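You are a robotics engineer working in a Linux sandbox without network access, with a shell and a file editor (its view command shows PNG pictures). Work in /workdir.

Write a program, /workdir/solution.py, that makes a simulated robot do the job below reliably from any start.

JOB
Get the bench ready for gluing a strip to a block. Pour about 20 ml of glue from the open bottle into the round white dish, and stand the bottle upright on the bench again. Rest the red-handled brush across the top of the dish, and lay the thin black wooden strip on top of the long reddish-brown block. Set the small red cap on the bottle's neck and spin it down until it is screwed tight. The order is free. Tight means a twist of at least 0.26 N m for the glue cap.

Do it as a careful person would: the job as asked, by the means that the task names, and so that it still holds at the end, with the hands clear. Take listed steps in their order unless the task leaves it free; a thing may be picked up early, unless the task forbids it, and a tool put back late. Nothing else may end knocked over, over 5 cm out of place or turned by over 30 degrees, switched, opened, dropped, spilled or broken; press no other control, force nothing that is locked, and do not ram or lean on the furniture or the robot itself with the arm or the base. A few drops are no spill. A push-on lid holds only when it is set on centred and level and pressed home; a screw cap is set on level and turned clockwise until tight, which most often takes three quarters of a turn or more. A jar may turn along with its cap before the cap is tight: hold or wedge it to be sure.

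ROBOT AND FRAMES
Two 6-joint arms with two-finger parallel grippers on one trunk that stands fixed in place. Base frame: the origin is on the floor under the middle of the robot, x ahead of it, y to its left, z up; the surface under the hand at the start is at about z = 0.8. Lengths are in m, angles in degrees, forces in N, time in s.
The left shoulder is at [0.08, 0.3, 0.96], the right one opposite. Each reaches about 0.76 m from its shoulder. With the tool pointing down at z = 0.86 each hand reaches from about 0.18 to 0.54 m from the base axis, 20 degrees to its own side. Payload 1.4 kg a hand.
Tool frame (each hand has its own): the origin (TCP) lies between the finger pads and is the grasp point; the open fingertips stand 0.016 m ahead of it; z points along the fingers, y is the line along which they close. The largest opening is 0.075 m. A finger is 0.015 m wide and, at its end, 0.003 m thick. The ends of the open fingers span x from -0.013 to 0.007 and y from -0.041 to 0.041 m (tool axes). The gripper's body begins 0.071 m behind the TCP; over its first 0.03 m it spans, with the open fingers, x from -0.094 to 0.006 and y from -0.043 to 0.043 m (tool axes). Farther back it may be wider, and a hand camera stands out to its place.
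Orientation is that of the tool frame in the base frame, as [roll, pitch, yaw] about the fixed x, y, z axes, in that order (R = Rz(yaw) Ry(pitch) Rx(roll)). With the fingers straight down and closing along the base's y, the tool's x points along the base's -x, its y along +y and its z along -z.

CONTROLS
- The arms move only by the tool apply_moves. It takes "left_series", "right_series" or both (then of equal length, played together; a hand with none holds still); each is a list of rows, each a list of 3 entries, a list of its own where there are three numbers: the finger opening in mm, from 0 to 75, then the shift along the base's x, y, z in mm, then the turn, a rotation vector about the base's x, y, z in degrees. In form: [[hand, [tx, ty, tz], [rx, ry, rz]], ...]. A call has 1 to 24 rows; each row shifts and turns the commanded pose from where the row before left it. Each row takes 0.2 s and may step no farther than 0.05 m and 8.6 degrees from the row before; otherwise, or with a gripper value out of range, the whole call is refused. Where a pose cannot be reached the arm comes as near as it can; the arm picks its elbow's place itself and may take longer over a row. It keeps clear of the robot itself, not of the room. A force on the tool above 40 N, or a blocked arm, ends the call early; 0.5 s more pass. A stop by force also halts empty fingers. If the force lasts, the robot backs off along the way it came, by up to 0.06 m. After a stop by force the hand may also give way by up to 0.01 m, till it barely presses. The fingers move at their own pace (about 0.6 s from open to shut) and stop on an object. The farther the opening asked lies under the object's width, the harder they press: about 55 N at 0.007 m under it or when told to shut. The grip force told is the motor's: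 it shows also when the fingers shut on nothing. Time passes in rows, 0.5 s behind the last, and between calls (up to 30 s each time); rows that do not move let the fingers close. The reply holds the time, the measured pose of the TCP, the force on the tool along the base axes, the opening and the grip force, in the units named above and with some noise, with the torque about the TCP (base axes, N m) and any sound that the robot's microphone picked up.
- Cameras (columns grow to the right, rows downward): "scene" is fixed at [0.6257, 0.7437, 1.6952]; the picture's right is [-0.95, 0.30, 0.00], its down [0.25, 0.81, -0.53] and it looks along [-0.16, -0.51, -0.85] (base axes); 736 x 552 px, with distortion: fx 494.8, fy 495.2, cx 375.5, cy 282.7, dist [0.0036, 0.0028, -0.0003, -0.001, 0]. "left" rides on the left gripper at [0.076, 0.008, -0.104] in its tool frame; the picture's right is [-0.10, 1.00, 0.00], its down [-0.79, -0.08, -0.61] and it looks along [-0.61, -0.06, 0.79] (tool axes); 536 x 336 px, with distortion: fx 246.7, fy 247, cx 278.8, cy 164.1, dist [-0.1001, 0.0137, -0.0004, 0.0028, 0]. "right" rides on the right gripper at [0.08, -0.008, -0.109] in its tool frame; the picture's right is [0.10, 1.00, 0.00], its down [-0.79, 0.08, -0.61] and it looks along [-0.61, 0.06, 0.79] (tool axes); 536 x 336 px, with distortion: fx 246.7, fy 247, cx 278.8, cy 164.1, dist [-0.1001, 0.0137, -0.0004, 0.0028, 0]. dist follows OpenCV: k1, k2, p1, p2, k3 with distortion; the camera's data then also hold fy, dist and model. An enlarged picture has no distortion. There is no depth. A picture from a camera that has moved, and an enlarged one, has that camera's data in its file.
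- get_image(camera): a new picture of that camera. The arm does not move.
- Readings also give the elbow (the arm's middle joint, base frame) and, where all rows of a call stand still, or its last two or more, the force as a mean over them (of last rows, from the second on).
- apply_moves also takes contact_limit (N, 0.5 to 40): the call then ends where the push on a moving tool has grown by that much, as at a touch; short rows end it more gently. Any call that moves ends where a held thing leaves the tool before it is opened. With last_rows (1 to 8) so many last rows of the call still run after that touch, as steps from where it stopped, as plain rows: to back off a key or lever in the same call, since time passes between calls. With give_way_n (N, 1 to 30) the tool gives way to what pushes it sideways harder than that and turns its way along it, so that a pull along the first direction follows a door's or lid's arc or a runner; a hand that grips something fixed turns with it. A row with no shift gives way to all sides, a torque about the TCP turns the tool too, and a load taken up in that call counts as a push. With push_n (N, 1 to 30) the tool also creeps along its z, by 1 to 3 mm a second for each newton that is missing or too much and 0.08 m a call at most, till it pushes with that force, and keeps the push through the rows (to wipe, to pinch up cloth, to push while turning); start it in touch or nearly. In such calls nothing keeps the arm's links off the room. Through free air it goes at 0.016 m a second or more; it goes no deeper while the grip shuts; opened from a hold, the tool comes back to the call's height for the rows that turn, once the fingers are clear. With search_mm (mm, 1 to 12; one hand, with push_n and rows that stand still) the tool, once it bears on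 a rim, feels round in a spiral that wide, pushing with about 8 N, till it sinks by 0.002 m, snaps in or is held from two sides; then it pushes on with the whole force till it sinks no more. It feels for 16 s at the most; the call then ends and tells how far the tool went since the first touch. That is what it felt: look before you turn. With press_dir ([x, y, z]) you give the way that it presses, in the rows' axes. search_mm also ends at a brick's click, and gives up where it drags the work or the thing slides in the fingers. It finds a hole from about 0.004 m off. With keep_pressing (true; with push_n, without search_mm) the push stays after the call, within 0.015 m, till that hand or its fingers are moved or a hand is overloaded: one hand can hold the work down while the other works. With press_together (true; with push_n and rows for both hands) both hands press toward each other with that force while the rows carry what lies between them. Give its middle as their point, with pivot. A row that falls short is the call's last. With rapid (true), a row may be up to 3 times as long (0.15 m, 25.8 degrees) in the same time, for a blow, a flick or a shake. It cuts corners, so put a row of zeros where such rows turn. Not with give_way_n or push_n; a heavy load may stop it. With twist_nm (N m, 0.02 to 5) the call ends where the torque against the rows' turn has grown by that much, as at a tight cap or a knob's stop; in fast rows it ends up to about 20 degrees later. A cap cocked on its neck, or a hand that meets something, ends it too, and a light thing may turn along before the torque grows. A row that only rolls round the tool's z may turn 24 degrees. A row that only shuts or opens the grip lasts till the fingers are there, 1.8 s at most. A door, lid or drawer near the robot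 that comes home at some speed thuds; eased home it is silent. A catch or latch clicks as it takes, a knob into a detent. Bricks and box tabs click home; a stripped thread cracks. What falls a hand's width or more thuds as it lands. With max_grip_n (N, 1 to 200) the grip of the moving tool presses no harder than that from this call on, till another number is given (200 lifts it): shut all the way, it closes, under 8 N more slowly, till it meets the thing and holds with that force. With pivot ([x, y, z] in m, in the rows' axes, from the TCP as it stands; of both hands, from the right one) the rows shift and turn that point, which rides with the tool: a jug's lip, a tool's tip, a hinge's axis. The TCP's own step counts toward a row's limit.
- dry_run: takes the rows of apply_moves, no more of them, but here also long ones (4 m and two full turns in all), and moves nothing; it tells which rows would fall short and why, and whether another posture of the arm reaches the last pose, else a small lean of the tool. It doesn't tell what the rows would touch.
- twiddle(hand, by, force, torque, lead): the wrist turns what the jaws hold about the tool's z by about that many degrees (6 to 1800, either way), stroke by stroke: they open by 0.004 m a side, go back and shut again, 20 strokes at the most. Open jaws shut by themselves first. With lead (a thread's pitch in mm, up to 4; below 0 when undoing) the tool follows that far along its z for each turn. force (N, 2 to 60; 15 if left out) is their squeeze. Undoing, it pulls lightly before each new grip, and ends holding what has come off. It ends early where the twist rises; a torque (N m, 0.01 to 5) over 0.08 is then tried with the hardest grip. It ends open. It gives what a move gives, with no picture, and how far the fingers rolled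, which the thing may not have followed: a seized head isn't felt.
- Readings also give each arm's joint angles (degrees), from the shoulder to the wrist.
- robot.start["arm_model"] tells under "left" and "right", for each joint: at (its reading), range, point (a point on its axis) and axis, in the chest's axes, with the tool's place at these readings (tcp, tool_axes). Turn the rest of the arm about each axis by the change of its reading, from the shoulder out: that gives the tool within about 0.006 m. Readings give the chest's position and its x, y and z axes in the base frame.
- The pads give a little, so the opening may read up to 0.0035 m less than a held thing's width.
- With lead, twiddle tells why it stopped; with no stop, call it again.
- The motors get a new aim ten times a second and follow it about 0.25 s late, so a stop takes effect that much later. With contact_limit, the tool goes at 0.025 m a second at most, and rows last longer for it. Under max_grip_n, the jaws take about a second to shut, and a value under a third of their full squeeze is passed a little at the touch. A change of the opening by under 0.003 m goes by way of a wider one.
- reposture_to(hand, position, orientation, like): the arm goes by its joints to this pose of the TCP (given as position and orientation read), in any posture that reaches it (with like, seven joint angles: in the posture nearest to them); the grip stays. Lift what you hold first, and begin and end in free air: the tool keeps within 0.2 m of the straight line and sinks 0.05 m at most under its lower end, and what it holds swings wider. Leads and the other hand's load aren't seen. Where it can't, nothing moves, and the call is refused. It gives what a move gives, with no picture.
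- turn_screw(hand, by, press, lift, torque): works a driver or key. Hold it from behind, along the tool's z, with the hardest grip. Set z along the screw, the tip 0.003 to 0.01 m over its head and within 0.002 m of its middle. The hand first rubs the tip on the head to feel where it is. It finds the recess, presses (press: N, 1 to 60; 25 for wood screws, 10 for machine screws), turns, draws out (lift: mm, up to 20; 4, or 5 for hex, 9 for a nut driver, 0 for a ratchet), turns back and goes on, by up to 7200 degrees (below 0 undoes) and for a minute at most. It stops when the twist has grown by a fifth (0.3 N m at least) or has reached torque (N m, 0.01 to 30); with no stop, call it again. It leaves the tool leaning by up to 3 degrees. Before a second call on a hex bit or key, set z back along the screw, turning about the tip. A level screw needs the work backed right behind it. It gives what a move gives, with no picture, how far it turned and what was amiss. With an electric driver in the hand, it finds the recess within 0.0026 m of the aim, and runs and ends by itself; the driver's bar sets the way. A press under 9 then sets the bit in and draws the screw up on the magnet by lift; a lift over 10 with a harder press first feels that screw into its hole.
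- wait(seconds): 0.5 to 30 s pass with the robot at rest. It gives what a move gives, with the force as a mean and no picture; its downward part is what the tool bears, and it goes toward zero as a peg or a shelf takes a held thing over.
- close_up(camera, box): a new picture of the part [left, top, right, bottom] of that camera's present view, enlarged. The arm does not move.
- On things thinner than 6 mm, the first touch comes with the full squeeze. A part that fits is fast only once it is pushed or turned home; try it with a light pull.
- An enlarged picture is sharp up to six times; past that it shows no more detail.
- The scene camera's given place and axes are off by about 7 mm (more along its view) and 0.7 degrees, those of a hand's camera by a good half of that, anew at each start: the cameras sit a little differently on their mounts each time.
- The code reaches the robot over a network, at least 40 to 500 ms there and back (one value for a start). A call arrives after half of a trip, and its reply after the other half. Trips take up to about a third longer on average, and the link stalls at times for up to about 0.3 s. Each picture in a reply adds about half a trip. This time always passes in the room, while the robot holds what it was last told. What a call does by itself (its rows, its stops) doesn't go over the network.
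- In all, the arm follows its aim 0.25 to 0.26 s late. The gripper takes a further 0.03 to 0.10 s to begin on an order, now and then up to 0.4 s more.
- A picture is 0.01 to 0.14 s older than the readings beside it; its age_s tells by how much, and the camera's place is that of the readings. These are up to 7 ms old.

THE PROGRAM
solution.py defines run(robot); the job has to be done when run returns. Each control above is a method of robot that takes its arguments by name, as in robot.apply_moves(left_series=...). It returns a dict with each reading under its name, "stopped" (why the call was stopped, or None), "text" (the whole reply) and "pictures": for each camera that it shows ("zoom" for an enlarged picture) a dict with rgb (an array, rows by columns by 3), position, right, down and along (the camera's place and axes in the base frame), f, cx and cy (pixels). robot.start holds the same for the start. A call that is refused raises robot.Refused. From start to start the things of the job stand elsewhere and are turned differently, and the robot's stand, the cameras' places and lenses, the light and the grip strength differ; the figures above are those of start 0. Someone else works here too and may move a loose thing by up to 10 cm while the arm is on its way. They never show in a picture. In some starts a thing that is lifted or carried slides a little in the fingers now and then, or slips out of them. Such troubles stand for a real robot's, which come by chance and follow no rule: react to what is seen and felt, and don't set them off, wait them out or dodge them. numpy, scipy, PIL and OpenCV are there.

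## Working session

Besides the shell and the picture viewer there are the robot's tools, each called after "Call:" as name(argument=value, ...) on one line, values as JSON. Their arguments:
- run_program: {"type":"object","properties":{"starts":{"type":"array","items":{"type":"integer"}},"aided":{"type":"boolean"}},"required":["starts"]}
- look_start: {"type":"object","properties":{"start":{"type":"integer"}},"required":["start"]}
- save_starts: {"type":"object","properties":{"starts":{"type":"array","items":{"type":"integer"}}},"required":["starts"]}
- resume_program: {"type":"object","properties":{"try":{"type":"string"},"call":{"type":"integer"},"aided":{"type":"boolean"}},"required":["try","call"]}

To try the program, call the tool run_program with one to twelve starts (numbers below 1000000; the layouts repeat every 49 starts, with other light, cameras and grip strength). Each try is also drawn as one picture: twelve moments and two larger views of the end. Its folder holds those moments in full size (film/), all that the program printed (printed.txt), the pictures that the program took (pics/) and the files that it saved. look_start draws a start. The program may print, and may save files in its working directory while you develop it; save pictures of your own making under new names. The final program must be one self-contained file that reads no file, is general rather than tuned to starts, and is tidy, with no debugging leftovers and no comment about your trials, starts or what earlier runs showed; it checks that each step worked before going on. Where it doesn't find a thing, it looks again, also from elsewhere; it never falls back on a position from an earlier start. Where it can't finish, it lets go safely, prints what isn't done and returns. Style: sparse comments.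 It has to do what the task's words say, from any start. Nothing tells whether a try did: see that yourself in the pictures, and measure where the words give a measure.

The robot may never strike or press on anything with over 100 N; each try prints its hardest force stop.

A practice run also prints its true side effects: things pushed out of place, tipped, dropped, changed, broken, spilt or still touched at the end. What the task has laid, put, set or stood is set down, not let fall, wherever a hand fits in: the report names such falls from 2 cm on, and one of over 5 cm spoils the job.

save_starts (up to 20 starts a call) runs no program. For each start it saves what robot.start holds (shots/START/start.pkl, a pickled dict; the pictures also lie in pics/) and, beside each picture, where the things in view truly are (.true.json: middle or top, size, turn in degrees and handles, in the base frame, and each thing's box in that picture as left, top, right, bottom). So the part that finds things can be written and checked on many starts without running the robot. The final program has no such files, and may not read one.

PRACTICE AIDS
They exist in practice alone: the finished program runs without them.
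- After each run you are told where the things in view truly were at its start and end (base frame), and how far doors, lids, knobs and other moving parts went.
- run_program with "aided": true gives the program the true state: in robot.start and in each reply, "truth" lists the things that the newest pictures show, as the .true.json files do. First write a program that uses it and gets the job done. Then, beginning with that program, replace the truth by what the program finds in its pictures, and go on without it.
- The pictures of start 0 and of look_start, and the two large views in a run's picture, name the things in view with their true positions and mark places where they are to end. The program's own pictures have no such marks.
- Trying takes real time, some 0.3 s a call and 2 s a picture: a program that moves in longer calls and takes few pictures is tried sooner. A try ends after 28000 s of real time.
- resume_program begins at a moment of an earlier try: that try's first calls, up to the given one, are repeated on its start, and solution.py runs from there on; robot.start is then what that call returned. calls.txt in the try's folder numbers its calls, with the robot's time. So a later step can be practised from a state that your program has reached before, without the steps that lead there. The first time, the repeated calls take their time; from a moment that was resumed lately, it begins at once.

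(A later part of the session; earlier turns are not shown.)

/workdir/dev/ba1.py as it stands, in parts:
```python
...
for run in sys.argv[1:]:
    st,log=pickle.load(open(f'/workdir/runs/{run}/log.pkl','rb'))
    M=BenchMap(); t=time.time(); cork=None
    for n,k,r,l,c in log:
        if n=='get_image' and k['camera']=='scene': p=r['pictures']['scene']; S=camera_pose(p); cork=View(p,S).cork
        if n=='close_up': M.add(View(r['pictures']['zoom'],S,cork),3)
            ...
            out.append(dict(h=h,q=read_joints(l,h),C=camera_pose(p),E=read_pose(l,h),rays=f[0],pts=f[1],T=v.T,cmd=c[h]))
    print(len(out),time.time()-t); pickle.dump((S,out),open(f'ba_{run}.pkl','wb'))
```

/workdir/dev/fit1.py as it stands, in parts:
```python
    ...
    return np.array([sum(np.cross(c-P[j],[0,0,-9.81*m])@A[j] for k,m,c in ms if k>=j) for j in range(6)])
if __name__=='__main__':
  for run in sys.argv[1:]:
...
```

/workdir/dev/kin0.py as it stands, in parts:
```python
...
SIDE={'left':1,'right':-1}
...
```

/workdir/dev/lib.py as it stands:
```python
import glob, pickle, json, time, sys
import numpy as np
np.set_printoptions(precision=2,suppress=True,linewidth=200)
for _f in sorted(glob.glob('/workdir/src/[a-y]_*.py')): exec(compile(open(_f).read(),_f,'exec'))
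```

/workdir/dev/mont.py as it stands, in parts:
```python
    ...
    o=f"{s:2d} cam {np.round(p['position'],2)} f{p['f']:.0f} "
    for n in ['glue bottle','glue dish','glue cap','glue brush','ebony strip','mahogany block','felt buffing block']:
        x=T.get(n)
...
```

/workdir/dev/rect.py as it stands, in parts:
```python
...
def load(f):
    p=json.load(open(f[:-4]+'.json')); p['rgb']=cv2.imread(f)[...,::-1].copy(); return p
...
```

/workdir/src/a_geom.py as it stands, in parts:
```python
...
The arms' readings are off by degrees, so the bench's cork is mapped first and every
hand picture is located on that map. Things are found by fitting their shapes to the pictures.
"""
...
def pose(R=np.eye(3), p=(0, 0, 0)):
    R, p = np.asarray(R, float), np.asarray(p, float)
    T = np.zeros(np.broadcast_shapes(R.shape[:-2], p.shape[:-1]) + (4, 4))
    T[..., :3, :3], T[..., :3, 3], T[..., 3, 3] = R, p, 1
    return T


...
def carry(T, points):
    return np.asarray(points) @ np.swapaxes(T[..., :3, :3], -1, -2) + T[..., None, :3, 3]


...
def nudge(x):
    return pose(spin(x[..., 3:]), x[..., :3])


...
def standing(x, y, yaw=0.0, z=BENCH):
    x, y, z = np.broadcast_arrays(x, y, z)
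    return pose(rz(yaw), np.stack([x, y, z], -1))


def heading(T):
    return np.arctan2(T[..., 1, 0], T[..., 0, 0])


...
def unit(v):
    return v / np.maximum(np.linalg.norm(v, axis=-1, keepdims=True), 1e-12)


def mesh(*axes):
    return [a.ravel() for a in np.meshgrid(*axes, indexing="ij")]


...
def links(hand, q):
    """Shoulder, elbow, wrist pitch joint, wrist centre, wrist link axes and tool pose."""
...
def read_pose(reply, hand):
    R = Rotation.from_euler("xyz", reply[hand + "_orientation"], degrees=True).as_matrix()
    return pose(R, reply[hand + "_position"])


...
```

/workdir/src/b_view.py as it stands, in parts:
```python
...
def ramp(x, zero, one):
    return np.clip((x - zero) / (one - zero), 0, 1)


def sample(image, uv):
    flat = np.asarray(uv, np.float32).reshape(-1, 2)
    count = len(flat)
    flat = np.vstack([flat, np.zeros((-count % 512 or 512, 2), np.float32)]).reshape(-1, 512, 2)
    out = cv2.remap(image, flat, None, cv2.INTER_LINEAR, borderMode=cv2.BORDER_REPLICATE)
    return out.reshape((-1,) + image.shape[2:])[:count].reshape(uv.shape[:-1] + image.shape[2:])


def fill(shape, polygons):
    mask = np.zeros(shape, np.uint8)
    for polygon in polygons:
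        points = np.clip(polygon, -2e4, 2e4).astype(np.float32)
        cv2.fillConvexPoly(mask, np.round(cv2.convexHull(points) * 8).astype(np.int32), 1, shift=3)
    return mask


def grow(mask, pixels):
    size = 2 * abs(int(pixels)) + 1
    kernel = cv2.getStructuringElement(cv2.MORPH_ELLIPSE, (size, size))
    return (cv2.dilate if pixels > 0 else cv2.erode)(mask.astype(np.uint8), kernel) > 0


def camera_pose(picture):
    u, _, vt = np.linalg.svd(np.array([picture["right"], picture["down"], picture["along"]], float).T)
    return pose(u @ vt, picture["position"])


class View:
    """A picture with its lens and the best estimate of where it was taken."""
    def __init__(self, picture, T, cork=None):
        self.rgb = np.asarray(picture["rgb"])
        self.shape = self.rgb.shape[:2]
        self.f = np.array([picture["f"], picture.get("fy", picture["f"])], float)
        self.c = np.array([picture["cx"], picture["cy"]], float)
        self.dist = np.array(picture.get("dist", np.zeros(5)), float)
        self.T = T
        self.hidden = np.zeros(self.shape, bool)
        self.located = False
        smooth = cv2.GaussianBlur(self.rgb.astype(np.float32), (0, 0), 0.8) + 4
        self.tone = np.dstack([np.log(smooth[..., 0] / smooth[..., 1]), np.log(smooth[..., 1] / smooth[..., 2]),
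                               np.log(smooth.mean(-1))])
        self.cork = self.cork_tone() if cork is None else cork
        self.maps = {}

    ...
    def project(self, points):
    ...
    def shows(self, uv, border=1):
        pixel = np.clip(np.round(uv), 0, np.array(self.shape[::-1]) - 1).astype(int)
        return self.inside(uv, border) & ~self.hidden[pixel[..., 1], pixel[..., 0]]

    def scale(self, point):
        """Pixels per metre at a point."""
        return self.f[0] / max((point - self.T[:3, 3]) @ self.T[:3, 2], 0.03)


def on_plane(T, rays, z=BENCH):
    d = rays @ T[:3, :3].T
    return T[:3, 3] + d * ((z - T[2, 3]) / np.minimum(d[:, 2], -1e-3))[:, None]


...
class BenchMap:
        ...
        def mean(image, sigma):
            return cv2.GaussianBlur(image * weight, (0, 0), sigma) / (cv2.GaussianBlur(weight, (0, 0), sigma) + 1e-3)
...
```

```bash
cd /workdir/src; cat > c_body.py <<'E'
# ---------------------------------------------------------------- the robot's shape

# Slices of a finger: z, far edge in x, thickness. Its near edge is at x = 0.007.
FINGER = np.array([[16, -7, 3], [8, -15, 4.5], [0, -23, 6], [-8, -31, 8.5], [-19, -42, 13], [-32, -56, 19],
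                   [-46, -94, 25], [-64, -94, 25]]) / 1000
TIP = np.array([0.0065, 0.0013, 0.0157])


def box(x, y, z):
    return np.stack(mesh(x, y, z), -1) / 1000


def gripper_parts(opening):
    """Convex pieces of the hand in the tool frame."""
    parts = [box([-94, 4], [-46, 46], [-88, -64]), box([-76, -12], [-31, 31], [-200, -88]),
             box([-94, 7], [-opening * 500 - 25, opening * 500 + 25], [-72, -57])]
    for side in (1, -1):
        slices = [[[x, side * (opening / 2 + y), z] for x in (0.007, far) for y in (0, thick)] for z, far, thick in FINGER]
        parts += [np.array(a + b) for a, b in zip(slices, slices[1:])]
    return parts


def gripper_spheres(opening):
    spheres = []
    for z, far, thick in FINGER:
        count = int((0.007 - far) / (0.007 + 0.2 * (0.016 - z))) + 2
        spheres += [[x, side * (opening / 2 + y), z, 0] for side in (1, -1) for x in np.linspace(far, 0.007, count)
                    for y in ((0, thick) if z < 0.01 else (thick / 2,))]
    spheres += [[x, y, -0.076, 0.012] for x in (-0.08, -0.055, -0.03, -0.006) for y in (-0.036, -0.012, 0.012, 0.036)]
    spheres += [[-0.044, 0, z, 0.031] for z in (-0.105, -0.13, -0.155, -0.178)] + [[-0.082, 0, -0.1, 0.018]]
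    spheres += [[x, 0, -0.12, 0.011] for x in (0.0, 0.02, 0.04, 0.06)]
    return np.array(spheres)


def arm_spheres(hand, q, opening, lens):
    """Centres (per posture) and radii of spheres that cover the arm; the fingertips come first."""
    shoulder, elbow, pitch, centre, W, T = links(hand, q)
    local = np.vstack([gripper_spheres(opening), np.r_[lens + [0.007, 0, -0.009], 0.019]])
    axis = -W[..., 0] * np.sign(W[..., 2, 2:] * 0 + 1)
    rest = [(centre + 0.05 * axis, 0.035), (centre + 0.066 * axis, 0.035), ((centre + pitch) / 2, 0.036), (pitch, 0.042)]
    rest += [(elbow + t * (pitch - elbow), 0.046) for t in (0, 0.2, 0.4, 0.6, 0.8)]
    rest += [(shoulder + t * (elbow - shoulder), 0.045) for t in (0, 0.33, 0.66)]
    centres = np.concatenate([carry(T, local[:, :3]), np.stack([c for c, _ in rest], -2)], -2)
    return centres, np.r_[local[:, 3], [r for _, r in rest]]


def find_fingertips(views, expected):
    """Pixels of the two open fingertips: what stays dark while the cork passes behind."""
    warm = []
    for view in views:
        level = view.rgb[..., 0].astype(np.float32) - view.rgb[..., 2]
        cork = view.colour("cork")
        around = cv2.GaussianBlur(level * cork, (0, 0), 12) / (cv2.GaussianBlur(cork, (0, 0), 12) + 0.01)
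        near = cv2.GaussianBlur(cork, (0, 0), 12) > 0.15
        warm.append(np.where(near, np.clip(level / np.maximum(around, 15), 0, 1), np.nan).astype(np.float32))
    warm = np.sort(np.nan_to_num(warm), 0)[-2 if len(views) > 2 else -1:].mean(0)
    tips = []
    for u, v in np.round(expected).astype(int):
        patch = cv2.resize(warm[v - 30:v + 45, u - 35:u + 35], None, fx=4, fy=4, interpolation=cv2.INTER_CUBIC)
        count, labels, stats, _ = cv2.connectedComponentsWithStats((patch < 0.5).astype(np.uint8))
        if count < 2:
            return None
        rows, columns = np.nonzero(labels == 1 + np.argmax(stats[1:, 4]))
        top = rows <= rows.min() + 5
        if rows.min() == 0 or np.ptp(columns[top]) > 40:
            return None
        tips.append([u - 35 + (columns[top].mean() - 1.5) / 4, v - 30 + (rows.min() - 2) / 4])
    return np.array(tips)


E
cat > d_things.py <<'E'
# ---------------------------------------------------------------- the things

def lathe(*rings, count=28):
    angle = np.arange(count) * 2 * np.pi / count
    return np.vstack([np.c_[r * np.cos(angle), r * np.sin(angle), np.full(count, z)] for r, z in rings]) / 1000


def slab(outline, z):
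    return np.array([[x, side * y, h] for x, y in outline for side in (1, -1) for h in z]) / 1000


def facing_up(x, y, z):
    points = box(x, y, [z])
    return points, np.tile(UP, (len(points), 1))


def facing_out(*rings):
    points = lathe(*rings, count=14)
    return points, unit(points * [1, 1, 0])


def sides(x, y, z):
    along, across = np.linspace(-0.8, 0.8, 5) * x, np.linspace(-0.8, 0.8, 5) * y
    return (np.vstack([box(along, [-y], [z]), box(along, [y], [z]), box([-x], across, [z]), box([x], across, [z])]),
            np.repeat([[0, -1.0, 0], [0, 1, 0], [-1, 0, 0], [1, 0, 0]], 5, 0))


class Thing:
    """Convex parts (for outlines), colour probes (for finding) and a size; x is its length."""

    def __init__(self, name, size, symmetry, parts, probes, seed):
        self.name, self.size, self.symmetry = name, np.array(size) / 1000, symmetry * DEG
        self.parts, self.probes = parts, probes
        self.seed = seed[0], np.array(seed[1]) / 1000
        self.round = symmetry == 0
        self.T = None
        x, y, z = size[0] / 2, size[1] / 2, size[2]
        self.fence = facing_out((x + 5, 0)) if self.round else sides(x + 5, y + 5, 0)
        self.skin = np.vstack([part for _, part in parts]) if self.round else box(
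            np.linspace(-x, x, int(x / 7) + 1), [-y, y], [0, z])

    def distance(self, points, T=None):
        local = carry(inv(self.T if T is None else T), points)
        height = abs(local[..., 2] - self.size[2] / 2) - self.size[2] / 2
        if self.round:
            radius = self.size[0] / 2
            if self.name == "bottle":
                radius = np.interp(local[..., 2], [0.07, 0.091], [radius, 0.0145])
            out = [np.hypot(local[..., 0], local[..., 1]) - radius, height]
        else:
            out = [abs(local[..., 0]) - self.size[0] / 2, abs(local[..., 1]) - self.size[1] / 2, height]
        return np.linalg.norm(np.maximum(out, 0), axis=0) + np.minimum(np.max(out, 0), 0)

    def silhouette(self, view, T=None):
        T = self.T if T is None else T
        if ((carry(T, self.skin) - view.T[:3, 3]) @ view.T[:3, 2]).min() < 0.02:
            return np.zeros(view.shape, bool)
        return fill(view.shape, [view.project(carry(T, part)) for _, part in self.parts]) > 0

    def score(self, view, poses, fence=True):
        """How well the colours fit at each pose, and how much of the thing is in sight there."""
        def probe(points, normals, image, cull=True):
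            world = carry(poses, points)
            uv = view.project(world)
            front = (unit(view.T[:3, 3] - world) * carry(pose(poses[:, :3, :3]), normals)).sum(-1) > 0.15
            front |= not cull
            seen = front & view.shows(uv)
            return sample(image, uv), seen, front

        total, shown, count, groups = np.ones(len(poses)), 0, 0, 0
        for colour, (points, normals) in self.probes:
            value, seen, front = probe(points, normals, view.colour(colour))
            total *= np.where(seen.any(1), (value * seen).sum(1) / np.maximum(seen.sum(1), 1) + 0.02, 0.7)
            shown, count, groups = shown + seen.sum(1), count + front.sum(1), groups + 1
        total **= 1 / groups
        if fence:
            points, normals = self.fence
            own = np.max([view.colour(colour) for colour in {colour for colour, _ in self.parts}], 0)
            low, seen_low, _ = probe(points, normals, own, False)
            high, seen_high, _ = probe(points + self.size * UP, normals, own, False)
            free = np.where(seen_low & seen_high, 1 - np.minimum(low, high), 0.75)
            total *= free.mean(1) ** 2
        return total, shown / np.maximum(count, 1)

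    def edges(self, view, T, reach):
        """Outline points of the model, their image normals and the edges seen near them."""
        hulls, samples = [], []
        for _, part in self.parts:
            uv = view.project(carry(T, part)).astype(np.float32)
            hulls.append(cv2.convexHull(uv, returnPoints=False)[:, 0])
        pixels = view.scale(T[:3, 3])
        masks = [grow(fill(view.shape, [view.project(carry(T, part))]), 2) for _, part in self.parts] if len(hulls) > 1 else []
        for k, ((colour, part), hull) in enumerate(zip(self.parts, hulls)):
            a, b = part[hull], part[np.roll(hull, -1)]
            length = np.linalg.norm(view.project(carry(T, b)) - view.project(carry(T, a)), axis=1)
            at = np.r_[0, np.cumsum(length)]
            where = np.linspace(0, at[-1], int(np.clip(at[-1] / 3, 24, 110)), endpoint=False) + 0.01
            i = np.clip(np.searchsorted(at, where) - 1, 0, len(a) - 1)
            points = a[i] + ((where - at[i]) / np.maximum(length[i], 1e-6))[:, None] * (b[i] - a[i])
            uv = view.project(carry(T, points))
            along = unit(view.project(carry(T, points + 1e-3 * unit(b[i] - a[i]))) - uv)
            normal = np.c_[along[:, 1], -along[:, 0]]
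            normal *= np.sign((normal * (uv - uv.mean(0))).sum(1))[:, None]
            keep = view.shows(uv, 3) & view.shows(uv + 3 * normal) & view.shows(uv - 3 * normal)
            for j, mask in enumerate(masks):
                if j != k:
                    keep &= sample(mask.astype(np.float32), uv + 2.5 * normal) < 0.5
            if keep.any():
                samples.append((colour, points[keep], uv[keep], normal[keep]))
        rows, count = [], 0
        steps = np.arange(-(reach * pixels + 5.5) // 1, (reach * pixels + 5.5) // 1 + 0.1, 0.5)
        for colour, points, uv, normal in samples:
            line = uv[:, None] + steps[:, None] * normal[:, None]
            rgb, own = sample(view.rgb.astype(np.float32), line), sample(view.colour(colour), line)
            slope = np.linalg.norm(rgb[:, 8:-4] - rgb[:, 4:-8], axis=-1)
            merit = slope * (own[:, :-12] + 0.05) * (1.1 - own[:, 12:]) * np.exp(-0.5 * (steps[6:-6] / steps[-1]) ** 2)
            merit *= view.shows(line[:, 6:-6])
            best = np.clip(np.argmax(merit, 1), 3, merit.shape[1] - 4)
            n = np.arange(len(best))
            around = best[:, None] + np.arange(-3, 4)
            weight = np.maximum(slope[n[:, None], around] - 0.6 * slope[n[:, None], around].max(1, keepdims=True), 0) + 1e-6
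            found = (weight * steps[6:-6][around]).sum(1) / weight.sum(1)
            good = merit[n, best] > 4
            rows.append(np.c_[points, normal, uv + found[:, None] * normal][good])
            count += len(points)
        return (np.vstack(rows) if rows else np.zeros((0, 7))), count

    def refine(self, views, place, prior, reaches=(0.005, 0.002, 0.001)):
        """Fit place(x) to the outline; prior holds the spread of each unknown. Returns pose and support."""
        x, support = np.zeros(len(prior)), 0.0
        for reach in reaches:
            data = [(view, *self.edges(view, place(x), reach)) for view in views]
            if sum(len(rows) for _, rows, _ in data) < 10:
                return place(x), 0.0

            def misfit(x):
                T = place(x)
                return np.concatenate([((view.project(carry(T, rows[:, :3])) - rows[:, 5:]) * rows[:, 3:5]).sum(1)
                                       / max(1, view.scale(T[:3, 3]) * 0.0005) for view, rows, _ in data] + [x / prior])
            fit = least_squares(misfit, x, x_scale=np.asarray(prior), loss="cauchy" if reach < 0.003 else "soft_l1", f_scale=0.8)
            x = fit.x
            support = (abs(fit.fun[:-len(x)]) < 1.6).sum() / sum(count for _, _, count in data)
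        return place(x), support

    def find(self, view, z=BENCH, near=None, radius=0.15):
        """The best pose lying flat at height z, with its merit; None if the thing isn't seen."""
        colour, seed = self.seed
        v, u = np.nonzero((view.colour(colour) > 0.5) & ~view.hidden)
        if len(u) < 12:
            return None
        thin = np.random.default_rng(0).permutation(len(u))[:20000]
        spots = on_plane(view.T, view.rays(np.c_[u, v][thin]), z + seed[2])[:, :2]
        if self.name == "bottle":
            spots += 0.022 * unit(spots - view.T[:2, 3])
        keep = (spots > [0.15, -0.7]).all(1) & (spots < [0.95, 0.85]).all(1) & (np.linalg.norm(spots - view.T[:2, 3], axis=1) < 1.6)
        if near is not None:
            keep &= np.linalg.norm(spots - near[:2], axis=1) < radius + 0.04
        cell = 0.004 if self.size[1] < 0.04 else 0.006
        spots = np.unique(np.round(spots[keep] / cell), axis=0)[:, None] * cell
        if not len(spots):
            return None
        if self.name == "felt":
            spots = np.unique(np.round((spots + box([-35, -18, 0, 18, 35], [-35, -18, 0, 18, 35], [0])[:, :2]).reshape(-1, 2) / cell), axis=0)[:, None] * cell
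        yaw = np.arange(0, max(self.symmetry - 1e-6, 1e-6), 9 * DEG)
        centres = spots[::len(spots) * len(yaw) // 40000 + 1] - seed[0] * np.c_[np.cos(yaw), np.sin(yaw)]
        poses = standing(centres[..., 0], centres[..., 1], yaw, z).reshape(-1, 4, 4)
        rough = carry(poses, self.probes[0][1][0][::3]) if not self.round and self.name != "felt" else None
        if rough is not None and len(poses) > 3000:
            poses = poses[np.argsort(-sample(view.colour(self.probes[0][0]), view.project(rough)).mean(1))[:12000]]
        score, shown = self.score(view, poses)
        score *= ramp(shown, 0.2, 0.7)
        best = None
        for _ in range(3):
            k = np.argmax(score)
            if score[k] < 0.25:
                break
            start = poses[k]
            score[np.linalg.norm(poses[:, :2, 3] - start[:2, 3], axis=1) < 0.025] = 0
            T, support = self.refine([view], lambda x: start @ standing(x[0], x[1], x[2], 0),
                                     [0.02, 0.02, 1e-3 if self.round else 0.3], (0.007, 0.004, 0.002, 0.001))
            fit, sight = self.score(view, T[None])
            merit = np.sqrt(fit[0] * support) * ramp(sight[0], 0.2, 0.7)
            if best is None or merit > best[1]:
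                best = T, merit
        return best if best and best[1] > 0.5 else None


def make_things():
    bulb = [(-82.5, 3), (-80, 8), (-75, 12.5), (-66, 15), (-56, 14), (-38, 10)]
    things = [
        Thing("block", (195, 60, 18), 180, [("maroon", box([-97.5, 97.5], [-30, 30], [0, 18]))],
              [("maroon", facing_up(np.linspace(-90, 90, 7), [-23, 0, 23], 18))], ("maroon", (0, 0, 18))),
        Thing("bottle", (53, 53, 114), 0,
              [("label", lathe((25.5, 1), (26.5, 4), (26.5, 70))), ("cream", lathe((26.5, 70), (24.5, 75), (14, 88))),
               ("cream", lathe((11.5, 88), (11.5, 114)))],
              [("green", facing_out((26.5, 52), (26.5, 66))), ("label", facing_out((26.5, 15), (26.5, 35))),
               ("cream", facing_out((22, 78), (11.5, 102)))], ("green", (0, 0, 58))),
        Thing("brush", (165, 30, 16), 360,
              [("red", slab(bulb, [4, 12])), ("red", slab([(-40, 10), (-8, 10.5)], [4, 12])),
               ("grey", slab([(-8, 13), (28, 13)], [2, 14])), ("black", slab([(28, 13), (82.5, 14)], [2, 13]))],
              [("red", facing_up([-76, -58, -48, -38, -28, -16], [-5, 0, 5], 12)), ("grey", facing_up([0, 10, 20], [-7, 0, 7], 14)),
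               ("black", facing_up([38, 55, 72], [-7, 0, 7], 13))], ("red", (-45, 0, 12))),
        Thing("dish", (69, 69, 35), 0, [("grey", lathe((31, 0.5), (33, 4), (34.5, 28), (34.5, 33), (33, 35)))],
              [("grey", (lathe((31.5, 35), (18, 35), count=14), np.tile(UP, (28, 1)))), ("grey", facing_out((33, 8), (33.5, 22)))],
              ("grey", (0, 0, 35))),
        Thing("cap", (29, 29, 24), 0, [("red", lathe((14.5, 0), (14.5, 22.5), (13.5, 24)))],
              [("red", (lathe((11, 24), (5, 24), count=8), np.tile(UP, (16, 1)))), ("red", facing_out((14.5, 4), (14.5, 14)))],
              ("red", (0, 0, 20))),
        Thing("strip", (89, 20, 7), 180, [("dark", box([-44.5, 44.5], [-10, 10], [0, 7]))],
              [("dark", facing_up(np.linspace(-40, 40, 7), [-6, 0, 6], 7))], ("dark", (0, 0, 7))),
        Thing("felt", (70, 50, 30), 180, [("grey", box([-35, 35], [-25, 25], [0, 8]))],
              [("grey", sides(35, 25, 4)), ("cork", facing_up([-22, 0, 22], [-14, 14], 30))], ("grey", (0, 0, 4))),
    ]
    return {thing.name: thing for thing in things}


E
cd ../dev; cat > det1.py <<'E'
from lib import *
NM={'glue bottle':'bottle','glue dish':'dish','glue brush':'brush','ebony strip':'strip','mahogany block':'block','glue cap':'cap','felt buffing block':'felt'}
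def truthposes(tr): return {NM[t['name']]:standing(t['centre'][0],t['centre'][1],t['yaw']*DEG,t['foot_top_z'][0]) for t in tr if t['name'] in NM}
def draw(im,view,th,T,c=(0,255,255),s=1):
    for _,part in th.parts:
        cv2.polylines(im,[np.round((cv2.convexHull(view.project(carry(T,part)).astype(np.float32))+.5)*s*8-4).astype(np.int32)],True,c,1,cv2.LINE_AA,3)
if __name__=='__main__':
  things=make_things()
  for run in sys.argv[1:]:
    st,log=pickle.load(open(f'/workdir/runs/{run}/log.pkl','rb')); TR=truthposes(st['truth'])
    S,out=pickle.load(open(f'ba_{run}.pkl','rb'))
    pics=[r['pictures'][k['camera']] for n,k,r,l,c in log if n=='get_image' and k['camera']!='scene']
    views={h:[View(p,o['T']) for p,o in zip(pics,out) if o['h']==h] for h in SIDE}
    R={n:[] for n in things}; tm={n:0 for n in things}
    for h in SIDE:
        o=[o for o in out if o['h']==h][0]; mount=inv(o['E'])@o['C']; v=View(pics[0],mount)
        tp=np.array([TIP*[1,s,1]+[0,s*.0375,0] for s in(-1,1)])
        exp=v.project(tp)
        for k in range(0,20,5):
            tips=find_fingertips(views[h][k:k+4],exp); print(h,'exp',exp.ravel(),'tips',None if tips is None else tips.ravel())
        rays=v.rays(tips); s=least_squares(lambda x:np.r_[((lambda L:L[:,:2]/L[:,2:])(carry(inv(mount@nudge(x)),tp))-rays[:,:2]).ravel()*1000,x[3:]*100],np.zeros(6),x_scale=.01)
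        print('   mount',s.x[:3]*1000,s.x[3:]/DEG); v.T=mount@nudge(s.x)
        hid=grow(fill(v.shape,[v.project(p) for p in gripper_parts(.075)]),3)
        for k,w in enumerate(views[h][:14]):
            w.hidden=hid; im=w.rgb.copy(); im[hid&~grow(hid,-1)]=(0,0,255)
            for n,th in things.items():
                t=time.time(); f=th.find(w); tm[n]+=time.time()-t
                sh=th.score(w,TR[n][None])[1][0]
                if f: draw(im,w,th,f[0]); R[n].append([*(f[0][:2,3]-TR[n][:2,3])*1000,0 if th.round else ((heading(f[0])-heading(TR[n])+th.symmetry/2)%th.symmetry-th.symmetry/2)/DEG,f[1],sh])
                elif sh>.8: print('   miss',h,k,n,round(sh,2),np.linalg.norm(w.T[:3,3]-TR[n][:3,3]).round(2))
            cv2.imwrite(f'/tmp/det_{run}_{h}{k}.png',im[...,::-1])
    for n in things:
        r=np.array(R[n])
        if len(r): 
            e=np.linalg.norm(r[:,:2]-np.median(r[:,:2],0),axis=1); print(n,len(r),'med',np.median(r,0),'mad',np.median(abs(r-np.median(r,0)),0),'bad',r[e>5][:,[0,1,3,4]].round(2).tolist(),'t',round(tm[n]/28,2))
E
python3 det1.py 005_start0 005_start1
```

```text
left exp [210.22 137.29 346.64 125.75] tips [213.83 140.75 338.28 130.25]
left exp [210.22 137.29 346.64 125.75] tips [213.84 140.5  338.29 130.  ]
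left exp [210.22 137.29 346.64 125.75] tips [213.81 140.5  338.2  130.  ]
left exp [210.22 137.29 346.64 125.75] tips [213.84 140.5  338.3  130.  ]
   mount [  1.44  -0.55 -13.43] [ 0.   -0.    0.02]
   miss left 8 bottle 0.81 0.47
   miss left 10 felt 1.0 0.58
   miss left 12 felt 1.0 0.55
right exp [212.69 125.97 344.26 137.27] tips [206.29 135.75 339.61 146.25]
right exp [212.69 125.97 344.26 137.27] tips [206.37 136.   339.59 146.25]
right exp [212.69 125.97 344.26 137.27] tips [206.29 135.75 339.55 146.25]
right exp [212.69 125.97 344.26 137.27] tips [206.35 135.75 339.57 146.25]
   mount [ 3.23 -5.66  1.51] [-0.01 -0.02  0.25]
   miss right 2 cap 1.0 0.55
   miss right 5 bottle 1.0 0.53
   miss right 6 felt 1.0 0.76
   miss right 8 felt 1.0 0.79
   miss right 12 felt 0.94 0.6
   miss right 13 bottle 0.94 0.42
block 17 med [  5.51 -14.75  -0.05   0.94   0.95] mad [0.24 0.2  0.06 0.05 0.05] bad [[-26.86, -14.78, 0.59, 0.57], [7.88, -8.98, 0.67, 1.0], [7.92, -6.79, 0.63, 0.81]] t 0.06
bottle 14 med [  8.96 -11.54   0.     0.67   1.  ] mad [1.41 2.56 0.   0.08 0.  ] bad [[5.05, -16.76, 0.82, 1.0], [12.03, -7.25, 0.54, 1.0]] t 0.02
brush 5 med [  3.93 -13.22  -3.74   0.57   0.92] mad [2.08 1.25 3.28 0.02 0.08] bad [[-1.2, -13.22, 0.74, 0.75]] t 0.06
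dish 20 med [  4.06 -13.65   0.     0.92   1.  ] mad [0.51 0.64 0.   0.06 0.  ] bad [[317.33, -637.95, 0.55, 0.0]] t 0.05
cap 10 med [  3.27 -12.84   0.     0.68   1.  ] mad [0.21 0.12 0.   0.11 0.  ] bad [[-12.9, 241.73, 0.61, 0.0]] t 0.01
strip 26 med [  4.5  -13.85  -0.2    0.79   0.57] mad [16.63 23.03  0.55  0.2   0.43] bad [[433.71, -522.76, 0.54, 0.0], [427.79, 248.42, 0.55, 0.57], [432.03, -700.52, 0.66, 0.0], [36.87, 297.61, 0.71, 0.0], [425.9, 193.76, 0.59, 0.43], [426.75, 31.31, 0.63, 0.19], [423.25, -717.57, 0.51, 0.0], [423.64, 69.41, 0.62, 0.0], [433.17, -670.12, 0.55, 0.0], [425.91, -423.05, 0.61, 0.0], [-182.86, -350.61, 0.66, 0.0], [433.14, -519.73, 0.65, 0.0], [428.23, -267.01, 0.51, 0.0]] t 0.14
felt 11 med [-3.52 -9.32  0.76  0.61  1.  ] mad [10.72  8.63 67.77  0.04  0.  ] bad [[5.8, -11.93, 0.6, 1.0], [9.42, -11.67, 0.65, 1.0], [-3.52, -0.92, 0.62, 1.0], [-152.1, -157.16, 0.54, 1.0], [-124.57, 169.26, 0.56, 0.25], [-140.41, 215.88, 0.5, 0.0], [-2.83, -0.7, 0.61, 1.0], [-141.65, -166.37, 0.53, 0.0], [5.44, -9.32, 0.73, 1.0], [-5.54, 1.92, 0.63, 1.0], [7.19, -12.43, 0.64, 1.0]] t 0.35
left exp [213.42 138.54 344.08 127.44] tips [216.99 140.25 350.   129.25]
left exp [213.42 138.54 344.08 127.44] tips [216.57 140.   349.85 129.75]
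left exp [213.42 138.54 344.08 127.44] tips [216.68 140.25 349.96 129.25]
left exp [213.42 138.54 344.08 127.44] tips [216.75 139.75 350.42 129.25]
   mount [-2.83 -1.28  3.03] [-0.01  0.04 -0.29]
   miss left 0 bottle 1.0 0.34
   miss left 3 felt 0.91 0.39
   miss left 4 bottle 1.0 0.33
   miss left 6 brush 0.94 0.46
   miss left 8 felt 1.0 0.51
   miss left 12 bottle 1.0 0.33
   miss left 13 cap 0.86 0.35
right exp [212.5  126.68 344.23 137.74] tips None
right exp [212.5  126.68 344.23 137.74] tips [209.14 128.5  345.2  139.25]
right exp [212.5  126.68 344.23 137.74] tips [209.46 128.75 345.88 139.  ]
right exp [212.5  126.68 344.23 137.74] tips [209.28 128.5  345.31 139.  ]
   mount [ 0.6  -1.49  4.47] [-0.02 -0.04  0.34]
   miss right 1 cap 1.0 0.47
   miss right 1 felt 1.0 0.59
   miss right 13 bottle 0.9 0.34
block 6 med [-20.62   8.12   0.62   0.89   0.93] mad [0.23 1.11 0.11 0.03 0.07] bad [] t 0.03
bottle 9 med [-24.62  10.93   0.     0.7    1.  ] mad [0.68 1.39 0.   0.02 0.  ] bad [[-28.46, 5.99, 0.59, 0.81]] t 0.01
brush 10 med [-30.03   9.61   1.29   0.84   1.  ] mad [0.49 0.34 0.17 0.03 0.  ] bad [] t 0.06
dish 18 med [-22.18  11.52   0.     0.96   1.  ] mad [0.52 0.56 0.   0.04 0.  ] bad [] t 0.06
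cap 15 med [-25.83  11.3    0.     0.68   1.  ] mad [0.4  0.84 0.   0.1  0.  ] bad [[19.66, 143.86, 0.52, 0.46], [17.05, 148.62, 0.68, 0.0], [22.17, 145.37, 0.5, 1.0], [23.55, 160.66, 0.68, 1.0], [22.42, 161.34, 0.66, 1.0], [22.5, 160.26, 0.6, 1.0]] t 0.02
strip 26 med [150.29   9.69   1.1    0.64   0.05] mad [173.34 125.33   7.4    0.09   0.05] bad [[-22.85, 9.1, 0.75, 0.86], [435.07, 167.42, 0.6, 0.0], [-22.37, 8.64, 1.0, 1.0], [422.8, 246.62, 0.61, 0.0], [-23.0, 9.7, 0.95, 1.0], [144.54, 500.35, 0.71, 0.0], [423.48, -52.76, 0.53, 0.0], [149.63, 508.77, 0.6, 0.0], [425.66, -265.54, 0.63, 0.24], [424.86, 102.61, 0.59, 0.0], [424.21, 49.71, 0.6, 0.0], [425.15, 196.4, 0.58, 0.0], [425.04, 539.6, 0.59, 0.0], [-22.42, 9.67, 0.95, 0.86], [-22.71, 8.88, 0.97, 1.0], [148.99, 504.31, 0.77, 0.43], [-176.23, -203.18, 0.63, 0.1], [431.51, -215.42, 0.5, 0.0], [155.1, 513.38, 0.64, 0.0], [-22.2, 8.92, 0.79, 1.0], [-23.15, 9.14, 1.01, 1.0], [-23.06, 9.21, 0.99, 1.0], [-23.03, 8.97, 1.01, 1.0], [426.4, -2.7, 0.6, 0.0], [150.95, 513.02, 0.74, 0.0], [152.25, 510.94, 0.64, 0.1]] t 0.14
felt 17 med [-23.97  13.29   1.56   0.69   1.  ] mad [0.97 6.12 4.83 0.05 0.  ] bad [[25.08, -369.41, 0.69, 1.0], [9.79, -368.89, 0.65, 0.91], [-33.38, 23.14, 0.64, 1.0], [-8.95, -376.4, 0.6, 0.44], [14.34, -361.33, 0.63, 1.0], [-35.87, 24.8, 0.64, 1.0], [22.6, -323.35, 0.53, 0.0], [-24.93, 19.42, 0.75, 1.0], [-32.81, 27.88, 0.61, 1.0]] t 0.35
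```

```bash
cd /workdir/dev; python3 - <<'E'
from lib import *
R=[]
tp=np.array([TIP*[1,s,1]+[0,s*.0375,0] for s in(-1,1)])
for s in range(40):
    d=pickle.load(open(f'/workdir/shots/{s}/start.pkl','rb'))
    for h in SIDE:
        p=d['pictures'][h]; mount=inv(read_pose(d,h))@camera_pose(p); v=View(p,mount); exp=v.project(tp)
        tips=find_fingertips([v],exp)
        if tips is None or abs(tips-exp).max()>20: continue
        rays=v.rays(tips); f=least_squares(lambda x:np.r_[((lambda L:L[:,:2]/L[:,2:])(carry(inv(mount@nudge(x)),tp))-rays[:,:2]).ravel()*1000,x[3:5]*1000,x[5]],np.zeros(6),x_scale=.01)
        if abs(f.x[5])<2*DEG: R.append(np.r_[f.x[:3]*1000,f.x[5]/DEG,mount[:3,3]*1000*[1,SIDE[h],1],d[h+'_gripper_width']*1000])
R=np.array(R); print(len(R),'mean',R.mean(0),'med',np.median(R,0),'sd',R.std(0))
import cv2
ims=[cv2.imread(f'/tmp/det_005_start{s}_{h}{k}.png') for s,h,k in((0,'left',2),(0,'left',5),(0,'right',13),(1,'left',0),(1,'right',3),(1,'right',1))]
cv2.imwrite('v.png',np.vstack([np.hstack(ims[:3]),np.hstack(ims[3:])]))
E
```

```text
66 mean [  -0.37   -0.53    1.24   -0.03   80.05    7.79 -109.32   74.97] med [  -0.66   -0.51    1.08   -0.06   80.1     7.82 -109.56   75.  ] sd [2.22 2.63 5.01 0.31 0.69 0.4  0.85 0.15]
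```

View /workdir/dev/v.png

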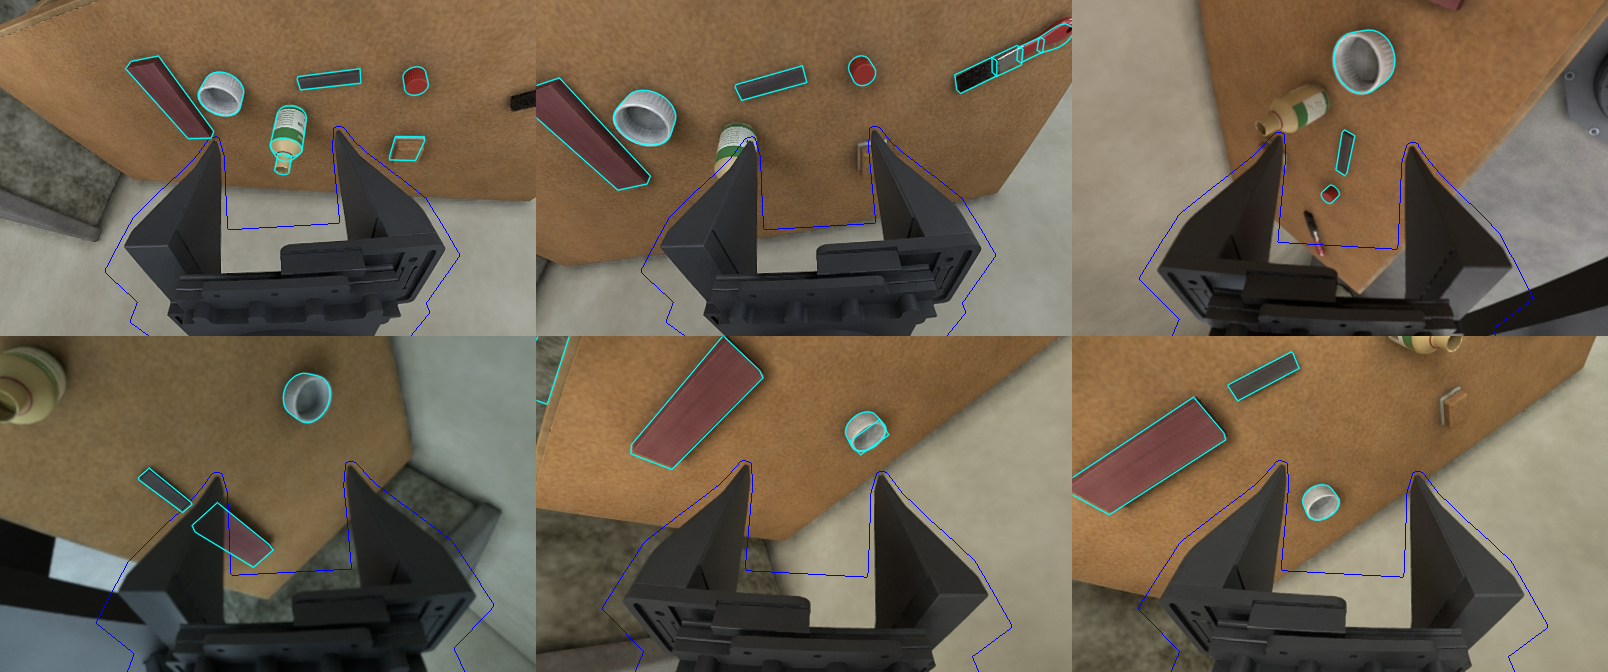

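```bash
cd /workdir/dev; cat > ba3.py <<'E'
from lib import *
from scipy.sparse import lil_matrix
for run in sys.argv[1:]:
    S,out=pickle.load(open(f'ba_{run}.pkl','rb')); out=out[::2]
    for o in out: o['sr']=(o['pts']-S[:3,3])@S[:3,:3]; o['sr']/=o['sr'][:,2:]
    def res(x):
        r=[]
        for i,o in enumerate(out):
            k=x[6+4*(o['h']=='right'):][:4]; ry_=o['rays']*[1+k[0],1+k[0],1]; ry_[:,:2]*=1+k[3]*(ry_[:,:2]**2).sum(1,keepdims=True); ry_=ry_+[k[1],k[2],0]
            r.append((on_plane(o['T']@nudge(x[14+6*i:][:6]),ry_)-on_plane(S@nudge(x[:6]),o['sr']))[:,:2].ravel()*1e3)
        return np.concatenate(r+[x[:6]*10])
    n=14+6*len(out); m=len(res(np.zeros(n))); sp=lil_matrix((m,n),dtype=int); sp[:,:14]=1; a=0
    for i,o in enumerate(out): sp[a:a+2*len(o['rays']),14+6*i:20+6*i]=1; a+=2*len(o['rays'])
    x=np.zeros(n)
    from scipy.optimize._numdiff import approx_derivative
    for it in range(4):
        J=approx_derivative(res,x,sparsity=sp,method='2-point').toarray(); x-=np.linalg.lstsq(J,res(x),rcond=None)[0]
    print(run,'rms',res(x).std(),'df% dcx dcy dk1',x[6:14].reshape(2,4)*[100,247,247,100],'scene',x[:3]*1e3,x[3:6]/DEG)
E
python3 ba3.py 005_start0 005_start1
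```

```text
005_start0 rms 0.0847567169134362 df% dcx dcy dk1 [[ 0.    0.42  0.49  0.05]
 [-0.07  0.5   0.48 -0.01]] scene [ -0.   231.31 366.23] [-0.15  0.3  -0.17]
005_start1 rms 0.09283864020736278 df% dcx dcy dk1 [[ 0.07  0.46  0.49  0.01]
 [-0.01  0.58  0.52 -0.01]] scene [  0.01 348.88 329.16] [-0.35  0.16 -0.15]
```

```bash
cd /workdir/dev; sed -i 's/self.c = np.array(\[picture\["cx"\], picture\["cy"\]\], float)/self.c = np.array([picture["cx"], picture["cy"]], float) - 0.5/; s/TIP = np.array(\[0.0065, 0.0013, 0.0157\])/TIP = np.array([0.0065, 0.0017, 0.0157])/' ../src/*.py; python3 - <<'E'
from lib import *
def V(s):
    d=pickle.load(open(f'/workdir/shots/{s}/start.pkl','rb')); p=d['pictures']['scene']
    b=[t for t in json.load(open(f'/workdir/shots/{s}/pics/000_scene.true.json'))['things'] if 'top' in t][0]['top']
    return View(p,camera_pose(p)),np.array(b)
ims=[]
for s in(2,0,26,13):
    v,b=V(s); im=v.rgb.copy()
    def bx(x,y,z,c):
        P=v.project(box(x,y,z)).astype(int)
        for i in range(8):
            for k in(1,2,4):
                if not i&k: cv2.line(im,tuple(P[i]),tuple(P[i|k]),c,1)
    bx([-120,130],[-400,400],[840,895],(0,255,0))
    y=(b[1]-.62)*1000; x=(b[0]+.29)*1000
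    bx([x-700,x],[y-400,y-60],[940,1000],(255,0,0))
    ims.append(im[:460])
cv2.imwrite('v.png',np.vstack([np.hstack(ims[:2]),np.hstack(ims[2:])])[...,::-1])
E
```

```text
(no output)
```

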